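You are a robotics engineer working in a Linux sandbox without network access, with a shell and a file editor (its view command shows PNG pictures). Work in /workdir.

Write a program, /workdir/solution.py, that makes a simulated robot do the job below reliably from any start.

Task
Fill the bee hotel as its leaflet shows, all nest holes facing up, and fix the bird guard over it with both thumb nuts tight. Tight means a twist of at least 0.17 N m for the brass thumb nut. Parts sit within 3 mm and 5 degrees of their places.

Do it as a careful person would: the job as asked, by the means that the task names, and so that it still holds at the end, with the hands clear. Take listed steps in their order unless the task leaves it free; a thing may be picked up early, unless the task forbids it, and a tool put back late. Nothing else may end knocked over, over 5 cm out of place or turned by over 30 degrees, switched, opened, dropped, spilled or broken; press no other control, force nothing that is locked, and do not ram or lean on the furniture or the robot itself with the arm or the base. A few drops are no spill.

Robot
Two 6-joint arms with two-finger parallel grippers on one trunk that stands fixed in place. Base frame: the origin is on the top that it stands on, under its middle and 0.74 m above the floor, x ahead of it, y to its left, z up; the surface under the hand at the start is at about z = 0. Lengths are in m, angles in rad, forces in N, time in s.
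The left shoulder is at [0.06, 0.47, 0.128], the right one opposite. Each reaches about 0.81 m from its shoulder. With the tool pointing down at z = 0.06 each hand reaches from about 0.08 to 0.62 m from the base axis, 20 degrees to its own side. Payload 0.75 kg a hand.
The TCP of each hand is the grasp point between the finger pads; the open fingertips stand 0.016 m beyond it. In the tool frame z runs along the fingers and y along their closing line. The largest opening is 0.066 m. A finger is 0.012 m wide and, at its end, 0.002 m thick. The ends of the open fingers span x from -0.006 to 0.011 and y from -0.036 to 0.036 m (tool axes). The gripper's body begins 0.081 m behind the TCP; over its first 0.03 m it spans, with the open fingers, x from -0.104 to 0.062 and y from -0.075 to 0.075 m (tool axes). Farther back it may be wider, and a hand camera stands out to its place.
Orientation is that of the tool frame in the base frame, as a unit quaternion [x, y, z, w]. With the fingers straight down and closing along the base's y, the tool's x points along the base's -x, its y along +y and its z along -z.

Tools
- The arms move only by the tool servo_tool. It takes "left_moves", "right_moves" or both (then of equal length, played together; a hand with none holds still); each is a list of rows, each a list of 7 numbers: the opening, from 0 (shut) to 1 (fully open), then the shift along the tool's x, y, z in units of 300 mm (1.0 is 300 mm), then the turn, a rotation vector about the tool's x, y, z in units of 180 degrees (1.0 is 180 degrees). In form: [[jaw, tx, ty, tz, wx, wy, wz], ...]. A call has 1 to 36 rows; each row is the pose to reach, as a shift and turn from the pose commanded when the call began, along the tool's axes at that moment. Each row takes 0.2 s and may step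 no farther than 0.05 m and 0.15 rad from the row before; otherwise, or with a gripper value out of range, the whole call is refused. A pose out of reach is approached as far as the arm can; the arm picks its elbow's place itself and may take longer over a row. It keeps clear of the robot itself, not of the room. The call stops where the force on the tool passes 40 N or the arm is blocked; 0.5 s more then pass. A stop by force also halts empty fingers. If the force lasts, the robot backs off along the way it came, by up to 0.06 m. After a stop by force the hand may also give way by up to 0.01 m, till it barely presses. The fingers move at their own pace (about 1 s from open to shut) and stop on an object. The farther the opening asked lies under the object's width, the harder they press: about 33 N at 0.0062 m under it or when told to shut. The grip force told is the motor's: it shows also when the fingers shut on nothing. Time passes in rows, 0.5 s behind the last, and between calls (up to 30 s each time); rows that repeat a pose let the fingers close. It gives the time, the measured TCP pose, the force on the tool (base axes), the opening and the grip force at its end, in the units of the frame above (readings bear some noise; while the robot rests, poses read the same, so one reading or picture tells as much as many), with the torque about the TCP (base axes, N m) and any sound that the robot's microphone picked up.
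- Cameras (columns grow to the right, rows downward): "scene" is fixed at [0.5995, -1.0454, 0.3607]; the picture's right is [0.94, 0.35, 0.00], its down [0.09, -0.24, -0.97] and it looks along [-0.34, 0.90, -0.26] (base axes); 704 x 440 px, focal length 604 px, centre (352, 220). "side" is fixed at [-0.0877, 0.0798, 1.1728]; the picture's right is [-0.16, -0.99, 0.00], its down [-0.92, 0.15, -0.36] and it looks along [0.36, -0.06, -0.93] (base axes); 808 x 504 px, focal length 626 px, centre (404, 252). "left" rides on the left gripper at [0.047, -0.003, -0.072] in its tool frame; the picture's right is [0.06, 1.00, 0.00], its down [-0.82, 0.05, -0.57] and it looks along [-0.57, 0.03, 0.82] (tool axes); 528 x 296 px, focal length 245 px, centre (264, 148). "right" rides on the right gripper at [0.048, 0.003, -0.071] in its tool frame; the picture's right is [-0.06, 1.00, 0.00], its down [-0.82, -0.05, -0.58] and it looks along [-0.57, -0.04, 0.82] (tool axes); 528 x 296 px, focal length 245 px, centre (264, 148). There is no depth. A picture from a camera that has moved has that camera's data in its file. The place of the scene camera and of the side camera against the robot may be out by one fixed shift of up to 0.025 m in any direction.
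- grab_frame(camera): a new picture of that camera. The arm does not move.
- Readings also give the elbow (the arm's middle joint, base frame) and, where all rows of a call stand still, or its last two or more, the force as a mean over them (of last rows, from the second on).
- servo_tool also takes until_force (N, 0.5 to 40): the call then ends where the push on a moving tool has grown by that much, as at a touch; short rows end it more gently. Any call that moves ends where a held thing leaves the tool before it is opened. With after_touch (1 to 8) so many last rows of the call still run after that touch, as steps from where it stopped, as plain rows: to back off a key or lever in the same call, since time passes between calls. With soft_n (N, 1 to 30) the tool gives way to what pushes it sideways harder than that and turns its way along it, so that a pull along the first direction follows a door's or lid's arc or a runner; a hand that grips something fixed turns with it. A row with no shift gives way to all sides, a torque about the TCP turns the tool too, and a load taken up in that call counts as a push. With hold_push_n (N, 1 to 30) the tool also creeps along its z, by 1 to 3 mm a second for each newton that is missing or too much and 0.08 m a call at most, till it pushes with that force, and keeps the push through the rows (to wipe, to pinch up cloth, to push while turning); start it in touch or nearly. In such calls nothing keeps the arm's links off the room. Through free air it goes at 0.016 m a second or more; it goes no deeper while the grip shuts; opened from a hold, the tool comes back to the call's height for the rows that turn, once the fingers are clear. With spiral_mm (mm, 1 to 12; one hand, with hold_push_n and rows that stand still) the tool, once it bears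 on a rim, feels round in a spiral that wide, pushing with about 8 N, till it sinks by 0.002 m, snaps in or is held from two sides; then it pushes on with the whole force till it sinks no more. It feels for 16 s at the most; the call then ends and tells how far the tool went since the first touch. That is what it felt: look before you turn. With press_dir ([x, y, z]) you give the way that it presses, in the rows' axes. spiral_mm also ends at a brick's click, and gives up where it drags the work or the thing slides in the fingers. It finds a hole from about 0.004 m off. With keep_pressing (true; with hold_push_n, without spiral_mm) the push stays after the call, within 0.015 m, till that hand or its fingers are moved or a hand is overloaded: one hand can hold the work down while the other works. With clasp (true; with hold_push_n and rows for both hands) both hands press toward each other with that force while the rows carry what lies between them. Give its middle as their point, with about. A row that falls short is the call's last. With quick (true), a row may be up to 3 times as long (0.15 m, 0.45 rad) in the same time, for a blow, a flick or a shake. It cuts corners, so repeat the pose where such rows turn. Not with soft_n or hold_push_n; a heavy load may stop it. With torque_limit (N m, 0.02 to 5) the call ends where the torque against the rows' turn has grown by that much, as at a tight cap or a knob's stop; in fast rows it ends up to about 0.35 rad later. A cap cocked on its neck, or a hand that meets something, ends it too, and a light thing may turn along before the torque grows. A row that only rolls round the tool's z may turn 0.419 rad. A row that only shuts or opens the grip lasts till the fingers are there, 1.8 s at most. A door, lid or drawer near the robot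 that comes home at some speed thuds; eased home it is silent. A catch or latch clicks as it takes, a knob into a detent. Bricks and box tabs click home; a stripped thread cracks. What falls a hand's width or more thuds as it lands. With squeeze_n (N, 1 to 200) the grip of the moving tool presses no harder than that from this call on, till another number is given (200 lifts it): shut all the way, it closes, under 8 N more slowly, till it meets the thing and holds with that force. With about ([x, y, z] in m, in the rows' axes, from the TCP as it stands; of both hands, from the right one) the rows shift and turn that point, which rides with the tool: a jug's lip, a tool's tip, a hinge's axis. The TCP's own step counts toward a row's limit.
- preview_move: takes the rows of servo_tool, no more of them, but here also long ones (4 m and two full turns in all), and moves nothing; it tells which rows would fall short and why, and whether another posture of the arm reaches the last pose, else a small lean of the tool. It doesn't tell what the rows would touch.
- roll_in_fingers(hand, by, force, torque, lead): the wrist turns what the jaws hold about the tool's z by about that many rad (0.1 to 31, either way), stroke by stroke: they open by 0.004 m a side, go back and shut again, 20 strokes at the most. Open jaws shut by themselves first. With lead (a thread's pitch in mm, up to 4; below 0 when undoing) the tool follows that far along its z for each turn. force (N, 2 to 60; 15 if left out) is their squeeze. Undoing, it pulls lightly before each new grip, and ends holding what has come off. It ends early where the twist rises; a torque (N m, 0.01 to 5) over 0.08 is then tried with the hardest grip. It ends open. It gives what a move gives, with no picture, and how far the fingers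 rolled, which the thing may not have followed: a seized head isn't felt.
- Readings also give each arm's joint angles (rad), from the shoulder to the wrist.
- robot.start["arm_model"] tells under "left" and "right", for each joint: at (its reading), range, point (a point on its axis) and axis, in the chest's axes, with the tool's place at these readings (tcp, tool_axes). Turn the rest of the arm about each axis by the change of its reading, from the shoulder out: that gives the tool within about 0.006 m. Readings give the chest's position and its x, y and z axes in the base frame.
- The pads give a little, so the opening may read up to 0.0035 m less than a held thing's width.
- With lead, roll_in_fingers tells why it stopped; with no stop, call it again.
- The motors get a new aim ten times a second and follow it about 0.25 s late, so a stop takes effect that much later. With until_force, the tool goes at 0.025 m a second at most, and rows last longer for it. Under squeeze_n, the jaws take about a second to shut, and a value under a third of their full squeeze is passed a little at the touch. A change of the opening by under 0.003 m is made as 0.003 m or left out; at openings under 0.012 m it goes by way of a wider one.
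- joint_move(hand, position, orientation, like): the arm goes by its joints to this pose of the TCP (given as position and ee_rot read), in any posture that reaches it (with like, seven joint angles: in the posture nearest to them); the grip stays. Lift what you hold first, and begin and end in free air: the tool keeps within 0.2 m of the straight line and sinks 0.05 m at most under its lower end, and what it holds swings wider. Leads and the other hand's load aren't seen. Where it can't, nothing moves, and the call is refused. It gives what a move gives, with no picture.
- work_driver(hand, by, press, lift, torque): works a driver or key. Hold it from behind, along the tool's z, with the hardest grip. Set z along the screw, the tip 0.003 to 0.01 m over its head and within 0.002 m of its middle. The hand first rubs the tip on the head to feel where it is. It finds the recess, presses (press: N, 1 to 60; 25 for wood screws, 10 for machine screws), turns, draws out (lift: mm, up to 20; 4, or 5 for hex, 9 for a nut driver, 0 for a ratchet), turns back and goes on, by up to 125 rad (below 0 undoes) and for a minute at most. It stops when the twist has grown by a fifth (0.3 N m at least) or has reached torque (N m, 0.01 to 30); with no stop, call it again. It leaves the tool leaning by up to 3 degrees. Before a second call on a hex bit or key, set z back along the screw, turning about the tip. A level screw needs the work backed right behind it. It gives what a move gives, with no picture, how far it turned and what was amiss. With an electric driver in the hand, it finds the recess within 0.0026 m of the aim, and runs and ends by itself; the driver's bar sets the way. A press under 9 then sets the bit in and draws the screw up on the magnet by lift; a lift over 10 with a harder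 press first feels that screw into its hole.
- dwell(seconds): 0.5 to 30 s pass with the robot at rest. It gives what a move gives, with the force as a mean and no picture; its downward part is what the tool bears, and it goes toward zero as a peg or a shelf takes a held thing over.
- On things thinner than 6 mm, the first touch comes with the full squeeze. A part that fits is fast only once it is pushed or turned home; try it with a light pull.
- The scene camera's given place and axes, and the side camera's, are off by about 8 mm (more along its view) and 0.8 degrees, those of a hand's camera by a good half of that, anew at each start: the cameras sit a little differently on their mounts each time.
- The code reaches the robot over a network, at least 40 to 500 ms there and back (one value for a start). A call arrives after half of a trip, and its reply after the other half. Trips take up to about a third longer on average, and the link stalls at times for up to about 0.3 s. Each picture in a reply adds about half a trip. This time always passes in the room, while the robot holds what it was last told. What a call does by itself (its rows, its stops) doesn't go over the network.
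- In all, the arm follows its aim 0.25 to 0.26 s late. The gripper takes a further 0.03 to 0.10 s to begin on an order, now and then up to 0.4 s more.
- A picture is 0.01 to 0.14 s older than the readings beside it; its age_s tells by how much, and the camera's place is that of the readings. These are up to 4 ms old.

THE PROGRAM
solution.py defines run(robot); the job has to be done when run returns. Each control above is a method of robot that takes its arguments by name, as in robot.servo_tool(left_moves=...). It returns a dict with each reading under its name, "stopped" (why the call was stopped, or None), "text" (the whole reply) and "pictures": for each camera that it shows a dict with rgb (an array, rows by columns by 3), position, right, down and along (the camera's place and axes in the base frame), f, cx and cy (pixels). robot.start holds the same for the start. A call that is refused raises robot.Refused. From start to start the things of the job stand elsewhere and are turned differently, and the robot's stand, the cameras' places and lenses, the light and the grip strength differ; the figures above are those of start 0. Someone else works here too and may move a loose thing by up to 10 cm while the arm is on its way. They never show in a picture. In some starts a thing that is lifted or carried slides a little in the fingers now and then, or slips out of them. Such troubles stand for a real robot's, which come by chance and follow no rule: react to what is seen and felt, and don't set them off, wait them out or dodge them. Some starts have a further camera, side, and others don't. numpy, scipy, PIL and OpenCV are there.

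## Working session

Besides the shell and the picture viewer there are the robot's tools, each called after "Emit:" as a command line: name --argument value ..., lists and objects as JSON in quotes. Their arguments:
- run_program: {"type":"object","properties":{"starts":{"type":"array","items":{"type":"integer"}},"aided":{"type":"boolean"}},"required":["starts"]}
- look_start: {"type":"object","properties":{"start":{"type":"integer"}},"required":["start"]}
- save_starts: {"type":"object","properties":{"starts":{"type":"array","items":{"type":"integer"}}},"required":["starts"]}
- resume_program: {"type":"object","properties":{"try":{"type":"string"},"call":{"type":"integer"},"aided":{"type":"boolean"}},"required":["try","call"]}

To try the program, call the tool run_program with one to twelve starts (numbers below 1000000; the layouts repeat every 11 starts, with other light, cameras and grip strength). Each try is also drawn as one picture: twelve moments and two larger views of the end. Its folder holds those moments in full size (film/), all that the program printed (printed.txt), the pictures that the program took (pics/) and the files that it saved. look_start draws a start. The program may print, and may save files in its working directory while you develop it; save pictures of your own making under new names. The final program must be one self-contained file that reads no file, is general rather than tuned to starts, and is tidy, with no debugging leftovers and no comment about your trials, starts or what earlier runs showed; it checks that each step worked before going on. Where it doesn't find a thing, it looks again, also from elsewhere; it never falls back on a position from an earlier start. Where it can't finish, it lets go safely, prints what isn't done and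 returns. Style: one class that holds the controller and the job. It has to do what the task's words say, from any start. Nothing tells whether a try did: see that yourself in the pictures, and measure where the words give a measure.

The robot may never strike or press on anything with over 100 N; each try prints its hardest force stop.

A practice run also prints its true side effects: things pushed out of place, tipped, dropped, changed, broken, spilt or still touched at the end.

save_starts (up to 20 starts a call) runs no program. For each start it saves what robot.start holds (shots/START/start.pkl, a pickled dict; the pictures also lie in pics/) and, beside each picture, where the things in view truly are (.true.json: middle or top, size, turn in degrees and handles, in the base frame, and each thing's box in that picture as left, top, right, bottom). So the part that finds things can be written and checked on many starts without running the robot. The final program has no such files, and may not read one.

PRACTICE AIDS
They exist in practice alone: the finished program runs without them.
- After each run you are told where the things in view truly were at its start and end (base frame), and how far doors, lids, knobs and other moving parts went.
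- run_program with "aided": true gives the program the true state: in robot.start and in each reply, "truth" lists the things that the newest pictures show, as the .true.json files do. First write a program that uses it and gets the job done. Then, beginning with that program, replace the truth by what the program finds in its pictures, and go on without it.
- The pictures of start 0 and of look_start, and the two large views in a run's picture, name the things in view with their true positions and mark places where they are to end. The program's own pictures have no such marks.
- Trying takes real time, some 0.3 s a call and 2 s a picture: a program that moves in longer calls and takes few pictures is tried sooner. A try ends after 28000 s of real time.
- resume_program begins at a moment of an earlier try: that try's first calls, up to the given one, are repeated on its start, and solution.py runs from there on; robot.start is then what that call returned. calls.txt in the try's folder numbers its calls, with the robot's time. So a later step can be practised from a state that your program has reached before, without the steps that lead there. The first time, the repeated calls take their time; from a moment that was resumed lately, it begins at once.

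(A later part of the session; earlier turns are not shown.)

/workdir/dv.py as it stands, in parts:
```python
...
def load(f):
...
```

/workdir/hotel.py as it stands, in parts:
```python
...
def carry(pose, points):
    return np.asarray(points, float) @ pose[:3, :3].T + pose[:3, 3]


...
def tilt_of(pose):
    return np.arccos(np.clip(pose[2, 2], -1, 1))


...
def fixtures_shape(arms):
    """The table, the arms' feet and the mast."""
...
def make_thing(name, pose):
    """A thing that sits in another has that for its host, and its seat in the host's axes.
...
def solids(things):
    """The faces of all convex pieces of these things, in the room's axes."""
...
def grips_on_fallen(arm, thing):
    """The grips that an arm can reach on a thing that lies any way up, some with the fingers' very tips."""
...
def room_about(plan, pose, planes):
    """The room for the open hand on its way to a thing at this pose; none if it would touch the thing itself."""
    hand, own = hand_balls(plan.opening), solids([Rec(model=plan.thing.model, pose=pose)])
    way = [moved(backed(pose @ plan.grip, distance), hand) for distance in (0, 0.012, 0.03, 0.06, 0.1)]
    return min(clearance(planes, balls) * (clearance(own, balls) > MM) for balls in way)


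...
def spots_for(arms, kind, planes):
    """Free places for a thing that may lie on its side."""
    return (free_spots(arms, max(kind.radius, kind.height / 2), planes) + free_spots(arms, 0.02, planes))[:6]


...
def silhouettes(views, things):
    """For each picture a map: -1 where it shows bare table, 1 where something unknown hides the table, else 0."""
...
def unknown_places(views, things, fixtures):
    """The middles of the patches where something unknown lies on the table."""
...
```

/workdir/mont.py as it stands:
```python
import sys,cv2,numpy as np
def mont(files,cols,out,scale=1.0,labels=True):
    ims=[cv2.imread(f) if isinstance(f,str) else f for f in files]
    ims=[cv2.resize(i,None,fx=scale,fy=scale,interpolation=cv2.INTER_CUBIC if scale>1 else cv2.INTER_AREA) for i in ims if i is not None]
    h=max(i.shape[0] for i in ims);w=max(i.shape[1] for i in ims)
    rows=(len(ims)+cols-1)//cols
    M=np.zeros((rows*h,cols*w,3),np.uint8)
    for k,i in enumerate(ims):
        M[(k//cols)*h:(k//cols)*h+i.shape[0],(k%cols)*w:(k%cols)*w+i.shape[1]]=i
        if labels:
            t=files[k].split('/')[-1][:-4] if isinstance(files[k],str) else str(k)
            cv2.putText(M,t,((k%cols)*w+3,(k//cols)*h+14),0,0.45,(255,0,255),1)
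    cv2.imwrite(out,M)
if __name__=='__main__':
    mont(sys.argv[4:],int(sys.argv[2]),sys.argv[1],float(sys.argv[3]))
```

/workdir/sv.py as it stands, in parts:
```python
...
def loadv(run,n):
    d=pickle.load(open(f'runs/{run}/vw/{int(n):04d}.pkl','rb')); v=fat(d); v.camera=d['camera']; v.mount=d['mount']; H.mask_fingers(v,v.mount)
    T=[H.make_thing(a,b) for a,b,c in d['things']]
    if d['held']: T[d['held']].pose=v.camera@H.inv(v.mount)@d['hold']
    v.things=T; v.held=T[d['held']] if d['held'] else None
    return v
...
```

Emit:
run_program --starts '[0,1,2,3]'

```text
start 0: the program ran to its end; ended at 800 s after 314 calls; force stops 0; side effects: none; picture: runs/019_start0/film.png
truly, at the start (base frame, m): bee hotel case middle [0.344, -0.012, 0.069], turned -88.0 degrees; long divider middle [0.172, 0.292, 0.03], turned -90.0 degrees; short divider middle [0.244, -0.251, 0.03], turned -69.0 degrees; short divider middle [0.259, -0.422, 0.03], turned -76.0 degrees; drilled oak block middle [0.459, -0.31, 0.04], turned -75.0 degrees; tube holder middle [0.387, -0.575, 0.038], turned 67.0 degrees; drilled birch log middle [0.518, 0.027, 0.04], turned 8.0 degrees; bamboo bundle middle [0.348, -0.486, 0.04], turned -88.0 degrees; drilled blue block middle [0.532, -0.137, 0.04], turned -26.0 degrees; reed bundle middle [0.337, -0.322, 0.04], turned -1.0 degrees; card nest tube middle [0.177, -0.111, 0.047], turned -103.0 degrees; card nest tube middle [0.168, -0.152, 0.047], turned -103.0 degrees; card nest tube middle [0.158, -0.192, 0.047], turned -103.0 degrees; card nest tube middle [0.148, -0.233, 0.047], turned -103.0 degrees; lacewing loft middle [0.317, 0.301, 0.042], turned -89.0 degrees; bird guard middle [0.46, 0.265,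 0.01], turned -84.0 degrees
truly, at the end (base frame, m): bee hotel case middle [0.344, -0.012, 0.069], turned -88.0 degrees; long divider middle [0.249, 0.249, 0.007], turned -86.0 degrees; short divider middle [0.244, -0.251, 0.03], turned -69.0 degrees; short divider middle [0.259, -0.422, 0.03], turned -76.0 degrees; drilled oak block middle [0.144, 0.022, 0.04], turned -59.0 degrees; tube holder middle [0.387, -0.575, 0.038], turned 67.0 degrees; drilled birch log middle [0.518, 0.027, 0.04], turned 8.0 degrees; bamboo bundle middle [0.348, -0.486, 0.04], turned -88.0 degrees; drilled blue block middle [0.532, -0.137, 0.04], turned -26.0 degrees; reed bundle middle [0.337, -0.322, 0.04], turned -1.0 degrees; card nest tube middle [0.177, -0.112, 0.047], turned -103.0 degrees; card nest tube middle [0.167, -0.153, 0.047], turned -103.0 degrees; card nest tube middle [0.157, -0.194, 0.047], turned -103.0 degrees; card nest tube middle [0.207, -0.182, 0.006], turned -39.0 degrees; lacewing loft middle [0.317, 0.301, 0.042], turned -89.0 degrees; bird guard middle [0.46, 0.265, 0.01], turned -84.0 degrees

start 1: the program ran to its end; ended at 501 s after 248 calls; force stops 0; side effects: none; picture: runs/019_start1/film.png
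truly, at the start (base frame, m): bee hotel case middle [0.249, 0.12, 0.069], turned 180.0 degrees; long divider middle [0.228, 0.367, 0.03], turned -81.0 degrees; short divider middle [0.36, -0.15, 0.03], turned -92.0 degrees; short divider middle [0.271, -0.306, 0.03], turned -127.0 degrees; drilled oak block middle [0.628, -0.198, 0.04], turned -6.0 degrees; tube holder middle [0.463, -0.416, 0.038], turned 155.0 degrees; drilled birch log middle [0.466, 0.05, 0.04], turned -83.0 degrees; bamboo bundle middle [0.534, -0.194, 0.04], turned -74.0 degrees; drilled blue block middle [0.435, -0.077, 0.04], turned 27.0 degrees; reed bundle middle [0.467, -0.295, 0.04], turned 62.0 degrees; card nest tube middle [0.265, -0.035, 0.047], turned -93.0 degrees; card nest tube middle [0.263, -0.077, 0.047], turned -93.0 degrees; card nest tube middle [0.261, -0.119, 0.047], turned -93.0 degrees; card nest tube middle [0.258, -0.161, 0.047], turned -93.0 degrees; lacewing loft middle [0.327, 0.407, 0.042], turned -92.0 degrees; bird guard middle [0.447, 0.38, 0.01], turned -85.0 degrees
truly, at the end (base frame, m): bee hotel case middle [0.249, 0.12, 0.069], turned 180.0 degrees; long divider middle [0.228, 0.367, 0.03], turned -81.0 degrees; short divider middle [0.329, -0.221, 0.03], turned -99.0 degrees; short divider middle [0.271, -0.306, 0.03], turned -127.0 degrees; drilled oak block middle [0.628, -0.198, 0.04], turned -6.0 degrees; tube holder middle [0.463, -0.416, 0.038], turned 155.0 degrees; drilled birch log middle [0.466, 0.05, 0.04], turned -83.0 degrees; bamboo bundle middle [0.534, -0.194, 0.04], turned -74.0 degrees; drilled blue block middle [0.435, -0.077, 0.04], turned 27.0 degrees; reed bundle middle [0.127, -0.202, 0.04], turned 137.0 degrees; card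 nest tube middle [0.265, -0.035, 0.047], turned -93.0 degrees; card nest tube middle [0.263, -0.077, 0.047], turned -93.0 degrees; card nest tube middle [0.261, -0.119, 0.047], turned -93.0 degrees; card nest tube middle [0.258, -0.161, 0.047], turned -93.0 degrees; lacewing loft middle [0.327, 0.407, 0.042], turned -92.0 degrees; bird guard middle [0.447, 0.38, 0.01], turned -85.0 degrees

start 2: the program ran to its end; ended at 613 s after 277 calls; force stops 0; side effects: none; picture: runs/019_start2/film.png
truly, at the start (base frame, m): bee hotel case middle [0.362, 0.125, 0.069], turned -91.0 degrees; long divider middle [0.218, 0.368, 0.03], turned -90.0 degrees; short divider middle [0.403, -0.117, 0.03], turned -88.0 degrees; short divider middle [0.369, -0.272, 0.03], turned -85.0 degrees; drilled oak block middle [0.572, -0.12, 0.04], turned 5.0 degrees; tube holder middle [0.455, -0.27, 0.038], turned -43.0 degrees; drilled birch log middle [0.442, -0.41, 0.04], turned 52.0 degrees; bamboo bundle middle [0.557, 0.099, 0.04], turned 19.0 degrees; drilled blue block middle [0.196, 0.006, 0.04], turned -109.0 degrees; reed bundle middle [0.546, -0.339, 0.04], turned 76.0 degrees; card nest tube middle [0.273, -0.112, 0.047], turned -98.0 degrees; card nest tube middle [0.267, -0.154, 0.047], turned -98.0 degrees; card nest tube middle [0.261, -0.195, 0.047], turned -98.0 degrees; card nest tube middle [0.255, -0.237, 0.047], turned -98.0 degrees; lacewing loft middle [0.109, 0.232, 0.042], turned 125.0 degrees; bird guard middle [0.368, 0.459, 0.01], turned 113.0 degrees
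truly, at the end (base frame, m): bee hotel case middle [0.362, 0.125, 0.069], turned -91.0 degrees; long divider middle [0.218, 0.368, 0.03], turned -90.0 degrees; short divider middle [0.403, -0.117, 0.03], turned -88.0 degrees; short divider middle [0.369, -0.272, 0.03], turned -85.0 degrees; drilled oak block middle [0.572, -0.12, 0.04], turned 5.0 degrees; tube holder middle [0.455, -0.27, 0.038], turned -43.0 degrees; drilled birch log middle [0.497, -0.003, 0.04], turned -95.0 degrees; bamboo bundle middle [0.557, 0.099, 0.04], turned 19.0 degrees; drilled blue block middle [0.196, 0.006, 0.04], turned -109.0 degrees; reed bundle middle [0.546, -0.339, 0.04], turned 76.0 degrees; card nest tube middle [0.273, -0.113, 0.047], turned -98.0 degrees; card nest tube middle [0.267, -0.154, 0.047], turned -98.0 degrees; card nest tube middle [0.261, -0.196, 0.047], turned -99.0 degrees; card nest tube middle [0.124, -0.099, 0.042], turned 167.0 degrees; lacewing loft middle [0.135, 0.203, 0.042], turned 109.0 degrees; bird guard middle [0.368, 0.459, 0.01], turned 113.0 degrees
/workdir/hotel.py:2047: RuntimeWarning: invalid value encountered in arccos
  self.say('STEP', 'up', thing.name, *((plan.arm.side, 'lean %.0f' % (np.arccos(-(thing.pose @ plan.grip)[2, 2]) / DEG), 'tilt', tilt_of(thing.pose) / DEG, tilt_of(plan.goal) / DEG, 'cost', plan.cost) if plan else ('left lean 99',)))  #D

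start 3: the program ran to its end; ended at 884 s after 425 calls; force stops 0; side effects: none; picture: runs/019_start3/film.png
truly, at the start (base frame, m): bee hotel case middle [0.359, 0.109, 0.069], turned -91.0 degrees; long divider middle [0.272, 0.354, 0.03], turned -111.0 degrees; short divider middle [0.372, -0.143, 0.03], turned -89.0 degrees; short divider middle [0.318, -0.293, 0.03], turned -89.0 degrees; drilled oak block middle [0.391, -0.446, 0.04], turned 92.0 degrees; tube holder middle [0.547, -0.378, 0.038], turned 178.0 degrees; drilled birch log middle [0.374, -0.339, 0.04], turned 11.0 degrees; bamboo bundle middle [0.455, -0.169, 0.04], turned 147.0 degrees; drilled blue block middle [0.573, -0.184, 0.04], turned -125.0 degrees; reed bundle middle [0.097, -0.253, 0.04], turned 124.0 degrees; card nest tube middle [0.27, -0.114, 0.047], turned -99.0 degrees; card nest tube middle [0.264, -0.156, 0.047], turned -99.0 degrees; card nest tube middle [0.257, -0.197, 0.047], turned -99.0 degrees; card nest tube middle [0.251, -0.239, 0.047], turned -99.0 degrees; lacewing loft middle [0.162, 0.194, 0.042], turned 98.0 degrees; bird guard middle [0.406, 0.408, 0.01], turned -98.0 degrees
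truly, at the end (base frame, m): bee hotel case middle [0.359, 0.109, 0.069], turned -91.0 degrees; long divider middle [0.272, 0.354, 0.03], turned -111.0 degrees; short divider middle [0.331, -0.144, 0.007], turned -89.0 degrees; short divider middle [0.318, -0.294, 0.03], turned -89.0 degrees; drilled oak block middle [0.391, -0.446, 0.04], turned 92.0 degrees; tube holder middle [0.547, -0.378, 0.038], turned 178.0 degrees; drilled birch log middle [0.374, -0.339, 0.04], turned 11.0 degrees; bamboo bundle middle [0.342, -0.036, 0.023], turned 82.0 degrees; drilled blue block middle [0.573, -0.184, 0.04], turned -125.0 degrees; reed bundle middle [0.097, -0.253, 0.04], turned 124.0 degrees; card nest tube middle [0.27, -0.115, 0.047], turned -99.0 degrees; card nest tube middle [0.263, -0.157, 0.047], turned -99.0 degrees; card nest tube middle [0.256, -0.198, 0.047], turned -99.0 degrees; card nest tube middle [0.153, 0.026, 0.042], turned 50.0 degrees; lacewing loft middle [0.162, 0.194, 0.042], turned 98.0 degrees; bird guard middle [0.406, 0.408, 0.01], turned -98.0 degrees
```

```bash
cd /workdir; for s in 0 1 2 3; do echo "== $s"; grep -E "STEP|SEEK|TROUBLE|NOTE|aside|gripped|STOPPED|held" runs/019_start$s/log.txt | cut -c1-170 | awk '!/lean 99/ || !seen[$5 $6]++'; done
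```

```text
== 0
82 186   gripped 47.40 32.60
84 188   held match 0.64/0.64 n 362 [ 0.48 -0.18  0.47 -0.19 -0.2   0.13] gap 47.40
87 197 STEP drop oak block left lean 0
105 236 SEEK [('oak block', 0.87, 495, array([ 568., -393.,   24.]), 91)]
124 286 SEEK [('oak block', 0.84, 1498, array([ 568., -392.,   24.]), 90)]
124 286 STEP up oak block right lean 40 tilt 89.53 0.00 cost 1.40
136 326   gripped 47.40 32.60
138 328   held match 0.54/0.55 n 357 [ 0.04 -1.15 -1.2  -0.29  0.11 -0.16] gap 47.40
138 328   aside oak block [150.  25.  40.] tilt 0.00
141 339   held match 0.49/0.94 n 142 [  0.2  -24.56  52.65 -88.57  -0.37   0.08] gap 47.40
141 339 TROUBLE the oak block has swung too far in the fingers
142 339   aside oak block [100. 175.  24.] tilt 90.00
144 348   held match 0.85/0.76 n 145 [-0.15 -1.89  0.01 -3.23  0.21 -0.03] gap 47.40
144 348 TROUBLE the oak block has swung too far in the fingers
145 348   aside oak block [150.  25.  40.] tilt 180.00
148 361   held match 0.90/0.91 n 144 [-0.06  0.64 -0.12  1.23  0.02 -0.07] gap 47.40
175 436 SEEK [('oak block', 0.89, 1045, array([162.,  32.,  23.]), 90)]
175 436 STEP up oak block left lean 40 tilt 89.92 0.00 cost 0.77
182 457   gripped 47.40 32.60
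184 459   held match 0.59/0.59 n 300 [ 0.01  0.67 -1.61 -0.1   0.03 -0.2 ] gap 47.40
184 459   aside oak block [150.  25.  40.] tilt 0.00
189 478   held match 0.58/0.59 n 296 [ 0.07 -0.04  0.01  0.09 -0.01  0.04] gap 47.40
218 555 SEEK [('oak block', 0.88, 1606, array([151.,  23.,  40.]), 0)]
218 555 NOTE stands
230 587   gripped 11.20 7.50
232 589   held match 0.75/0.73 n 73 [-2.29 -0.79 -0.52 -0.68  1.79  0.01] gap 11.20
235 598 STEP drop tube left lean 0
259 656 SEEK [('tube', 0.95, 283, array([ 212., -183.,    6.]), 90)]
259 656 STEP up tube left lean 99
259 656 NOTE NOT STANDING
272 690   gripped 13.10 32.80
274 692   held match 0.91/0.91 n 212 [-0.58  0.31  0.35  0.35  0.57 -0.16] gap 13.10
277 700 STEP drop long divider left lean 0
296 741 SEEK [('long divider', 0.85, 1141, array([259., 249.,   7.]), 91)]
313 787 SEEK [('long divider', 0.88, 2330, array([259., 249.,   7.]), 90)]
313 787 STEP up long divider left lean 99
313 787 NOTE NOT STANDING
== 1
83 151   gripped 13.00 20.30
85 153   held match 0.88/0.92 n 133 [-0.52  0.12 -0.67  0.07 -0.27  0.12] gap 13.00
88 159 STEP drop short divider left lean 0
112 206 SEEK [('short divider', 0.76, 846, array([ 328., -219.,   30.]), 0)]
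112 206 NOTE stands
122 226   gripped 45.50 19.80
124 228   held match 0.71/0.71 n 438 [ 0.39  0.29  0.15  0.3  -0.44 -0.32] gap 45.50
127 234 STEP drop reed bundle left lean 0
146 266 SEEK [('reed bundle', 0.74, 1009, array([ 508., -335.,   25.]), 90)]
165 309 SEEK [('reed bundle', 0.75, 2893, array([ 508., -335.,   25.]), 90)]
165 309 STEP up reed bundle right lean 40 tilt 89.83 0.00 cost 2.86
175 343   gripped 45.20 19.70
177 344   held match 0.43/0.43 n 369 [ 0.21  0.76 -1.24  0.3  -0.16  1.01] gap 45.20
177 344   aside reed bundle [ 125. -200.   40.] tilt 0.00
180 355   held match 0.42/0.47 n 373 [ 0.01  0.76 -1.9  -0.27 -0.18  1.84] gap 45.20
208 416 SEEK [('reed bundle', 0.81, 2028, array([ 126., -199.,   40.]), 0)]
208 416 NOTE stands
219 442   gripped 23.80 20.40
221 444   held match 0.80/0.79 n 82 [ 0.41 -0.16 -0.23  0.07 -0.57  0.02] gap 23.80
224 450 STEP drop nut left lean 0
247 496 SEEK [('nut', 0.83, 166, array([ 214., -186.,    2.]), 1)]
247 496 NOTE stands
== 2
84 172   gripped 11.20 6.90
86 173   held match 0.73/0.77 n 75 [ 0.43  0.05 -0.03 -0.01  0.11 -0.  ] gap 11.20
89 180 STEP drop tube left lean 0
107 215 SEEK [('tube', 0.85, 438, array([ 264., -209.,   67.]), 15)]
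107 215 STEP up tube right lean nan tilt 14.61 0.00 cost 0.00
116 242   gripped 11.30 7.50
118 244   held match 0.74/0.77 n 129 [ 0.51  0.51 -0.64  0.19  0.11 -0.32] gap 11.30
118 244   aside tube [ 125. -100.   42.] tilt 0.00
121 252   held match 0.83/0.82 n 129 [ 0.14  0.01 -0.19 -0.16  0.16  0.08] gap 11.30
148 314 SEEK [('tube', 0.88, 428, array([ 125., -101.,   43.]), 0)]
148 314 NOTE stands
159 338   gripped 46.50 22.20
161 340   held match 0.62/0.62 n 274 [ 0.37  0.28 -0.02  0.24  0.02 -0.14] gap 46.50
164 348 STEP drop birch log left lean 0
182 382 SEEK [('birch log', 0.71, 561, array([ 373., -395.,   23.]), 88)]
201 428 SEEK [('birch log', 0.71, 1273, array([ 373., -395.,   23.]), 89)]
201 428 STEP up birch log right lean 40 tilt 88.58 0.00 cost 1.62
209 454   gripped 46.30 21.60
211 456   held match 0.59/0.74 n 105 [ 0.25 -0.14  0.43 -0.4   0.31 -0.15] gap 46.30
211 456   aside birch log [500.   0.  40.] tilt 0.00
215 469   held match 0.70/0.77 n 105 [-0.26 -0.05 -0.3   0.05  0.09 -0.06] gap 46.30
234 515 SEEK [('birch log', 0.7, 669, array([498.,  -2.,  40.]), 1)]
234 515 NOTE stands
248 546   gripped 14.10 22.40
250 548   held match 0.92/0.92 n 260 [-0.58 -0.69  0.25  0.09 -0.05 -0.05] gap 14.10
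253 555 STEP drop loft left lean 0
276 606 SEEK [('loft', 0.94, 2213, array([135., 203.,  41.]), 0)]
276 606 NOTE stands
== 3
83 152   gripped 23.40 27.20
85 153   held match 0.86/0.89 n 71 [ 0.18 -0.01 -0.34 -0.1   0.76 -0.01] gap 23.40
88 160 STEP drop nut left lean 0
111 210 SEEK [('nut', 0.21, 46, array([ 108., -303.,    6.]), 1)]
134 272 SEEK [('nut', 0.0, 0, array([204., 155.,   5.]), 2)]
207 383 SEEK [('nut', 0.79, 38, array([787., 144.,  23.]), 84)]
227 425 SEEK [('nut', 0.38, 26, array([  67., -296.,    6.]), 2)]
248 478 SEEK [('nut', 0.86, 217, array([162., -68.,   7.]), 178)]
271 530 SEEK [('nut', 0.81, 505, array([161., -68.,   2.]), 1)]
271 530 NOTE stands
282 554   gripped 45.50 26.80
284 556   held match 0.80/0.80 n 299 [-0.09 -0.15  0.16 -0.19 -0.19  0.21] gap 45.50
287 562 STEP drop bamboo bundle left lean 0
308 602 SEEK [('bamboo bundle', 0.88, 535, array([342., -31.,  23.]), 90), ('short divider', 0.87, 705, array([ 332., -140.,    7.]), 90)]
308 602 SEEK [('short divider', 0.87, 705, array([ 332., -140.,    7.]), 90)]
329 658 SEEK [('bamboo bundle', 0.87, 1545, array([342., -31.,  23.]), 90)]
329 658 STEP up bamboo bundle left lean 99
329 658 STEP up short divider left lean 99
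329 658 NOTE NOT STANDING
340 689   gripped 11.20 8.10
342 691   held match 0.82/0.81 n 75 [-2.71  0.1  -0.7   0.05  1.6   0.01] gap 11.20
345 697 STEP drop tube left lean 0
363 727 SEEK [('tube', 0.92, 289, array([ 331., -219.,    6.]), 90)]
380 763 SEEK [('tube', 0.9, 658, array([ 331., -218.,    6.]), 90)]
380 763 STEP up tube right lean 40 tilt 89.85 0.00 cost 5.00
389 795   gripped 11.20 10.70
391 797   held match 0.98/0.98 n 103 [ 1.09  0.96 -0.14  0.8  -0.9  -0.44] gap 11.20
391 797   aside tube [150.  25.  42.] tilt 0.00
394 808   held match 0.97/0.97 n 103 [-0.01  0.42 -0.07  0.47 -0.07  0.04] gap 11.20
424 875 SEEK [('tube', 0.85, 404, array([152.,  30.,  42.]), 0)]
424 875 NOTE stands
```

```bash
cd /workdir && cat sv.py | head -40; cat > t23.py <<'EOF'
import pickle,glob,sys,time,numpy as np,cv2
from hotel import *
np.set_printoptions(precision=1,suppress=True,linewidth=170)
def scene(run,call,name,pose=None):
    S=pickle.load(open(sorted(glob.glob(f'runs/{run}/state_0.pkl'))[0],'rb')); arms=[Rec(**a) for a in S['arms']]
    f=max(x for x in glob.glob(f'runs/{run}/vw/*.pkl') if int(x[-8:-4])<=call); D=pickle.load(open(f,'rb'))
    T=[make_thing(n,p) for n,p,s in D['things']]
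    th=[t for t in T if t.name==name and tilt_of(t.pose)>.2][0]
    return arms,T,th,Rec(model=fixtures_shape(arms),pose=np.eye(4))
def top(T,th,span=.2):
    im=np.full((400,400,3),255,np.uint8); c=carry(th.pose,th.kind.middle)[:2]
    for t in T:
        for h in t.model.hulls:
            p=(carry(t.pose,h)[:,:2]-c)/span*200; cv2.polylines(im,[cv2.convexHull(np.int32(np.c_[200-p[:,1],200-p[:,0]]))],True,(0,0,255) if t is th else (0,0,0))
    return im
if __name__=='__main__':
  ims=[]
  for run,call,name in [('019_start0',274,'tube'),('019_start0',313,'long divider'),('019_start3',342,'bamboo bundle'),('019_start3',342,'short divider')]:
    arms,T,th,fx=scene(run,call,name); ims.append(top(T,th)); P=solids([t for t in T if t is not th]+[fx])
    G=[p for a in arms for p in grips_on_fallen(a,th)]; R=np.array([room_about(p,th.pose,P) for p in G])
    print(name,len(G),'with room',(R>.0003).sum(),'best',R.max()*1e3,'free table',sum(room_about(p,th.pose,solids([fx]))>.0003 for p in G), len(spots_for(arms,th.kind,P)))
  cv2.imwrite('v/a.png',np.hstack(ims))
EOF
python t23.py
```

```text
"""show saved views: python sv.py RUN n n n [-s scale] [-r raw] [-b x0,y0,x1,y1]"""
import sys,pickle,cv2,numpy as np,glob
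import hotel as H
from dev import fat
from mont import mont
def loadv(run,n):
    d=pickle.load(open(f'runs/{run}/vw/{int(n):04d}.pkl','rb')); v=fat(d); v.camera=d['camera']; v.mount=d['mount']; H.mask_fingers(v,v.mount)
    T=[H.make_thing(a,b) for a,b,c in d['things']]
    if d['held']: T[d['held']].pose=v.camera@H.inv(v.mount)@d['hold']
    v.things=T; v.held=T[d['held']] if d['held'] else None
    return v
def draw(v,s=2,raw=False,box=None,things=None):
    im=cv2.resize(v.rgb[:,:,::-1].astype(np.uint8),None,fx=s,fy=s,interpolation=cv2.INTER_CUBIC)
    T=v.things if things is None else things
    if not raw:
      for t in T:
        e=H.seen_edges(v,t.model,H.inv(v.camera)@t.pose,H.seen_from(v,[u for u in T if u is not t]),spacing=3,apart=0)
        for u in (e.pixels+0.5)*s-0.5: cv2.circle(im,tuple(np.round(u*16).astype(int).tolist()),11,(255,0,255) if t is not getattr(v,'held',None) else (255,128,0),-1,cv2.LINE_AA,4)
    if box is not None: im=im[max(0,int(box[1]*s)):int(box[3]*s),max(0,int(box[0]*s)):int(box[2]*s)]
    return im
if __name__=='__main__':
    import argparse
    p=argparse.ArgumentParser(); p.add_argument('run'); p.add_argument('n',nargs='+'); p.add_argument('-s',type=float,default=1.5); p.add_argument('-r',action='store_true'); p.add_argument('-b'); p.add_argument('-c',type=int,default=2); p.add_argument('-o',default='v/a.png')
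    a=p.parse_args(); box=a.b and [float(x) for x in a.b.split(',')]
    ims=[]
    for n in a.n:
        im=draw(loadv(a.run,n),a.s,a.r,box).copy(); cv2.putText(im,n,(3,14),0,.5,(0,0,255),1); ims.append(im)
    mont(ims,min(a.c,len(ims)),a.o,labels=False)
tube 510 with room 0 best -1.0790185424973588 free table 215 6
long divider 665 with room 0 best -3.0184841501921347 free table 356 6
bamboo bundle 875 with room 0 best -9.630227326378986 free table 875 6
short divider 631 with room 0 best -2.4707886025803862 free table 351 6
```

View /workdir/v/a.png

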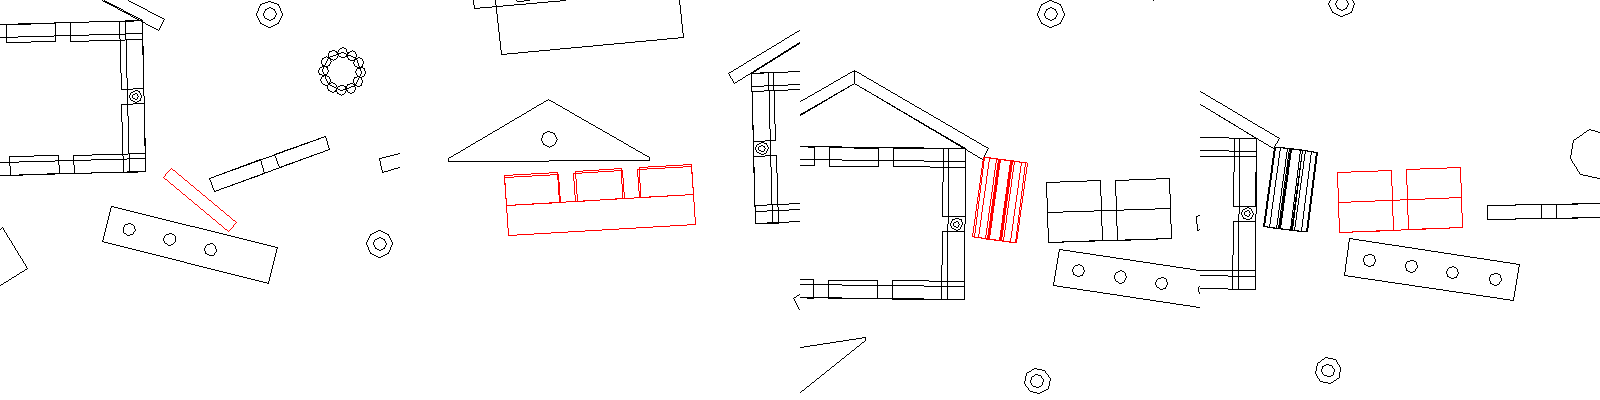

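```bash
cd /workdir && cat > t24.py <<'EOF'
import pickle,glob,sys,time,numpy as np,cv2
from hotel import *
import sv
from mont import mont
np.set_printoptions(precision=0,suppress=True,linewidth=170)
run='019_start3'
S=pickle.load(open(f'runs/{run}/state_0.pkl','rb')); arms=[Rec(**a) for a in S['arms']]; fx=Rec(model=fixtures_shape(arms),pose=np.eye(4))
N=sorted(int(x[-8:-4]) for x in glob.glob(f'runs/{run}/vw/*.pkl'))
V={n:sv.loadv(run,n) for n in N if 88<n<=248}
T=V[min(V)].things; lost=[t for t in T if t.name=='nut' and t.pose[2,3]>.03][0]; print(lost.pose[:3,3]*1e3); K=[t for t in T if t is not lost]
for last in (111,134,207,227):
    W=[v for n,v in V.items() if n<=last]; print(last,len(W),[u*1e3 for u in unknown_places(W,K,fx)])
W=[v for n,v in V.items() if n<=134]; M=silhouettes(W,K+[fx]); ims=[]
for v,m in list(zip(W,M))[:16:2]:
    im=v.rgb[:,:,::-1].astype(np.uint8).copy(); im[m>0]=im[m>0]//2+np.uint8([0,0,127]); im[m==0]//=2; ims.append(im)
mont(ims,3,'v/a.png',labels=False)
EOF
python t24.py
```

```text
[ 120. -105.  114.]
111 8 [array([161., -68.])]
134 16 [array([159., -67.])]
207 47 [array([159., -68.]), array([717., 163.])]
227 55 [array([159., -68.]), array([717., 163.])]
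```

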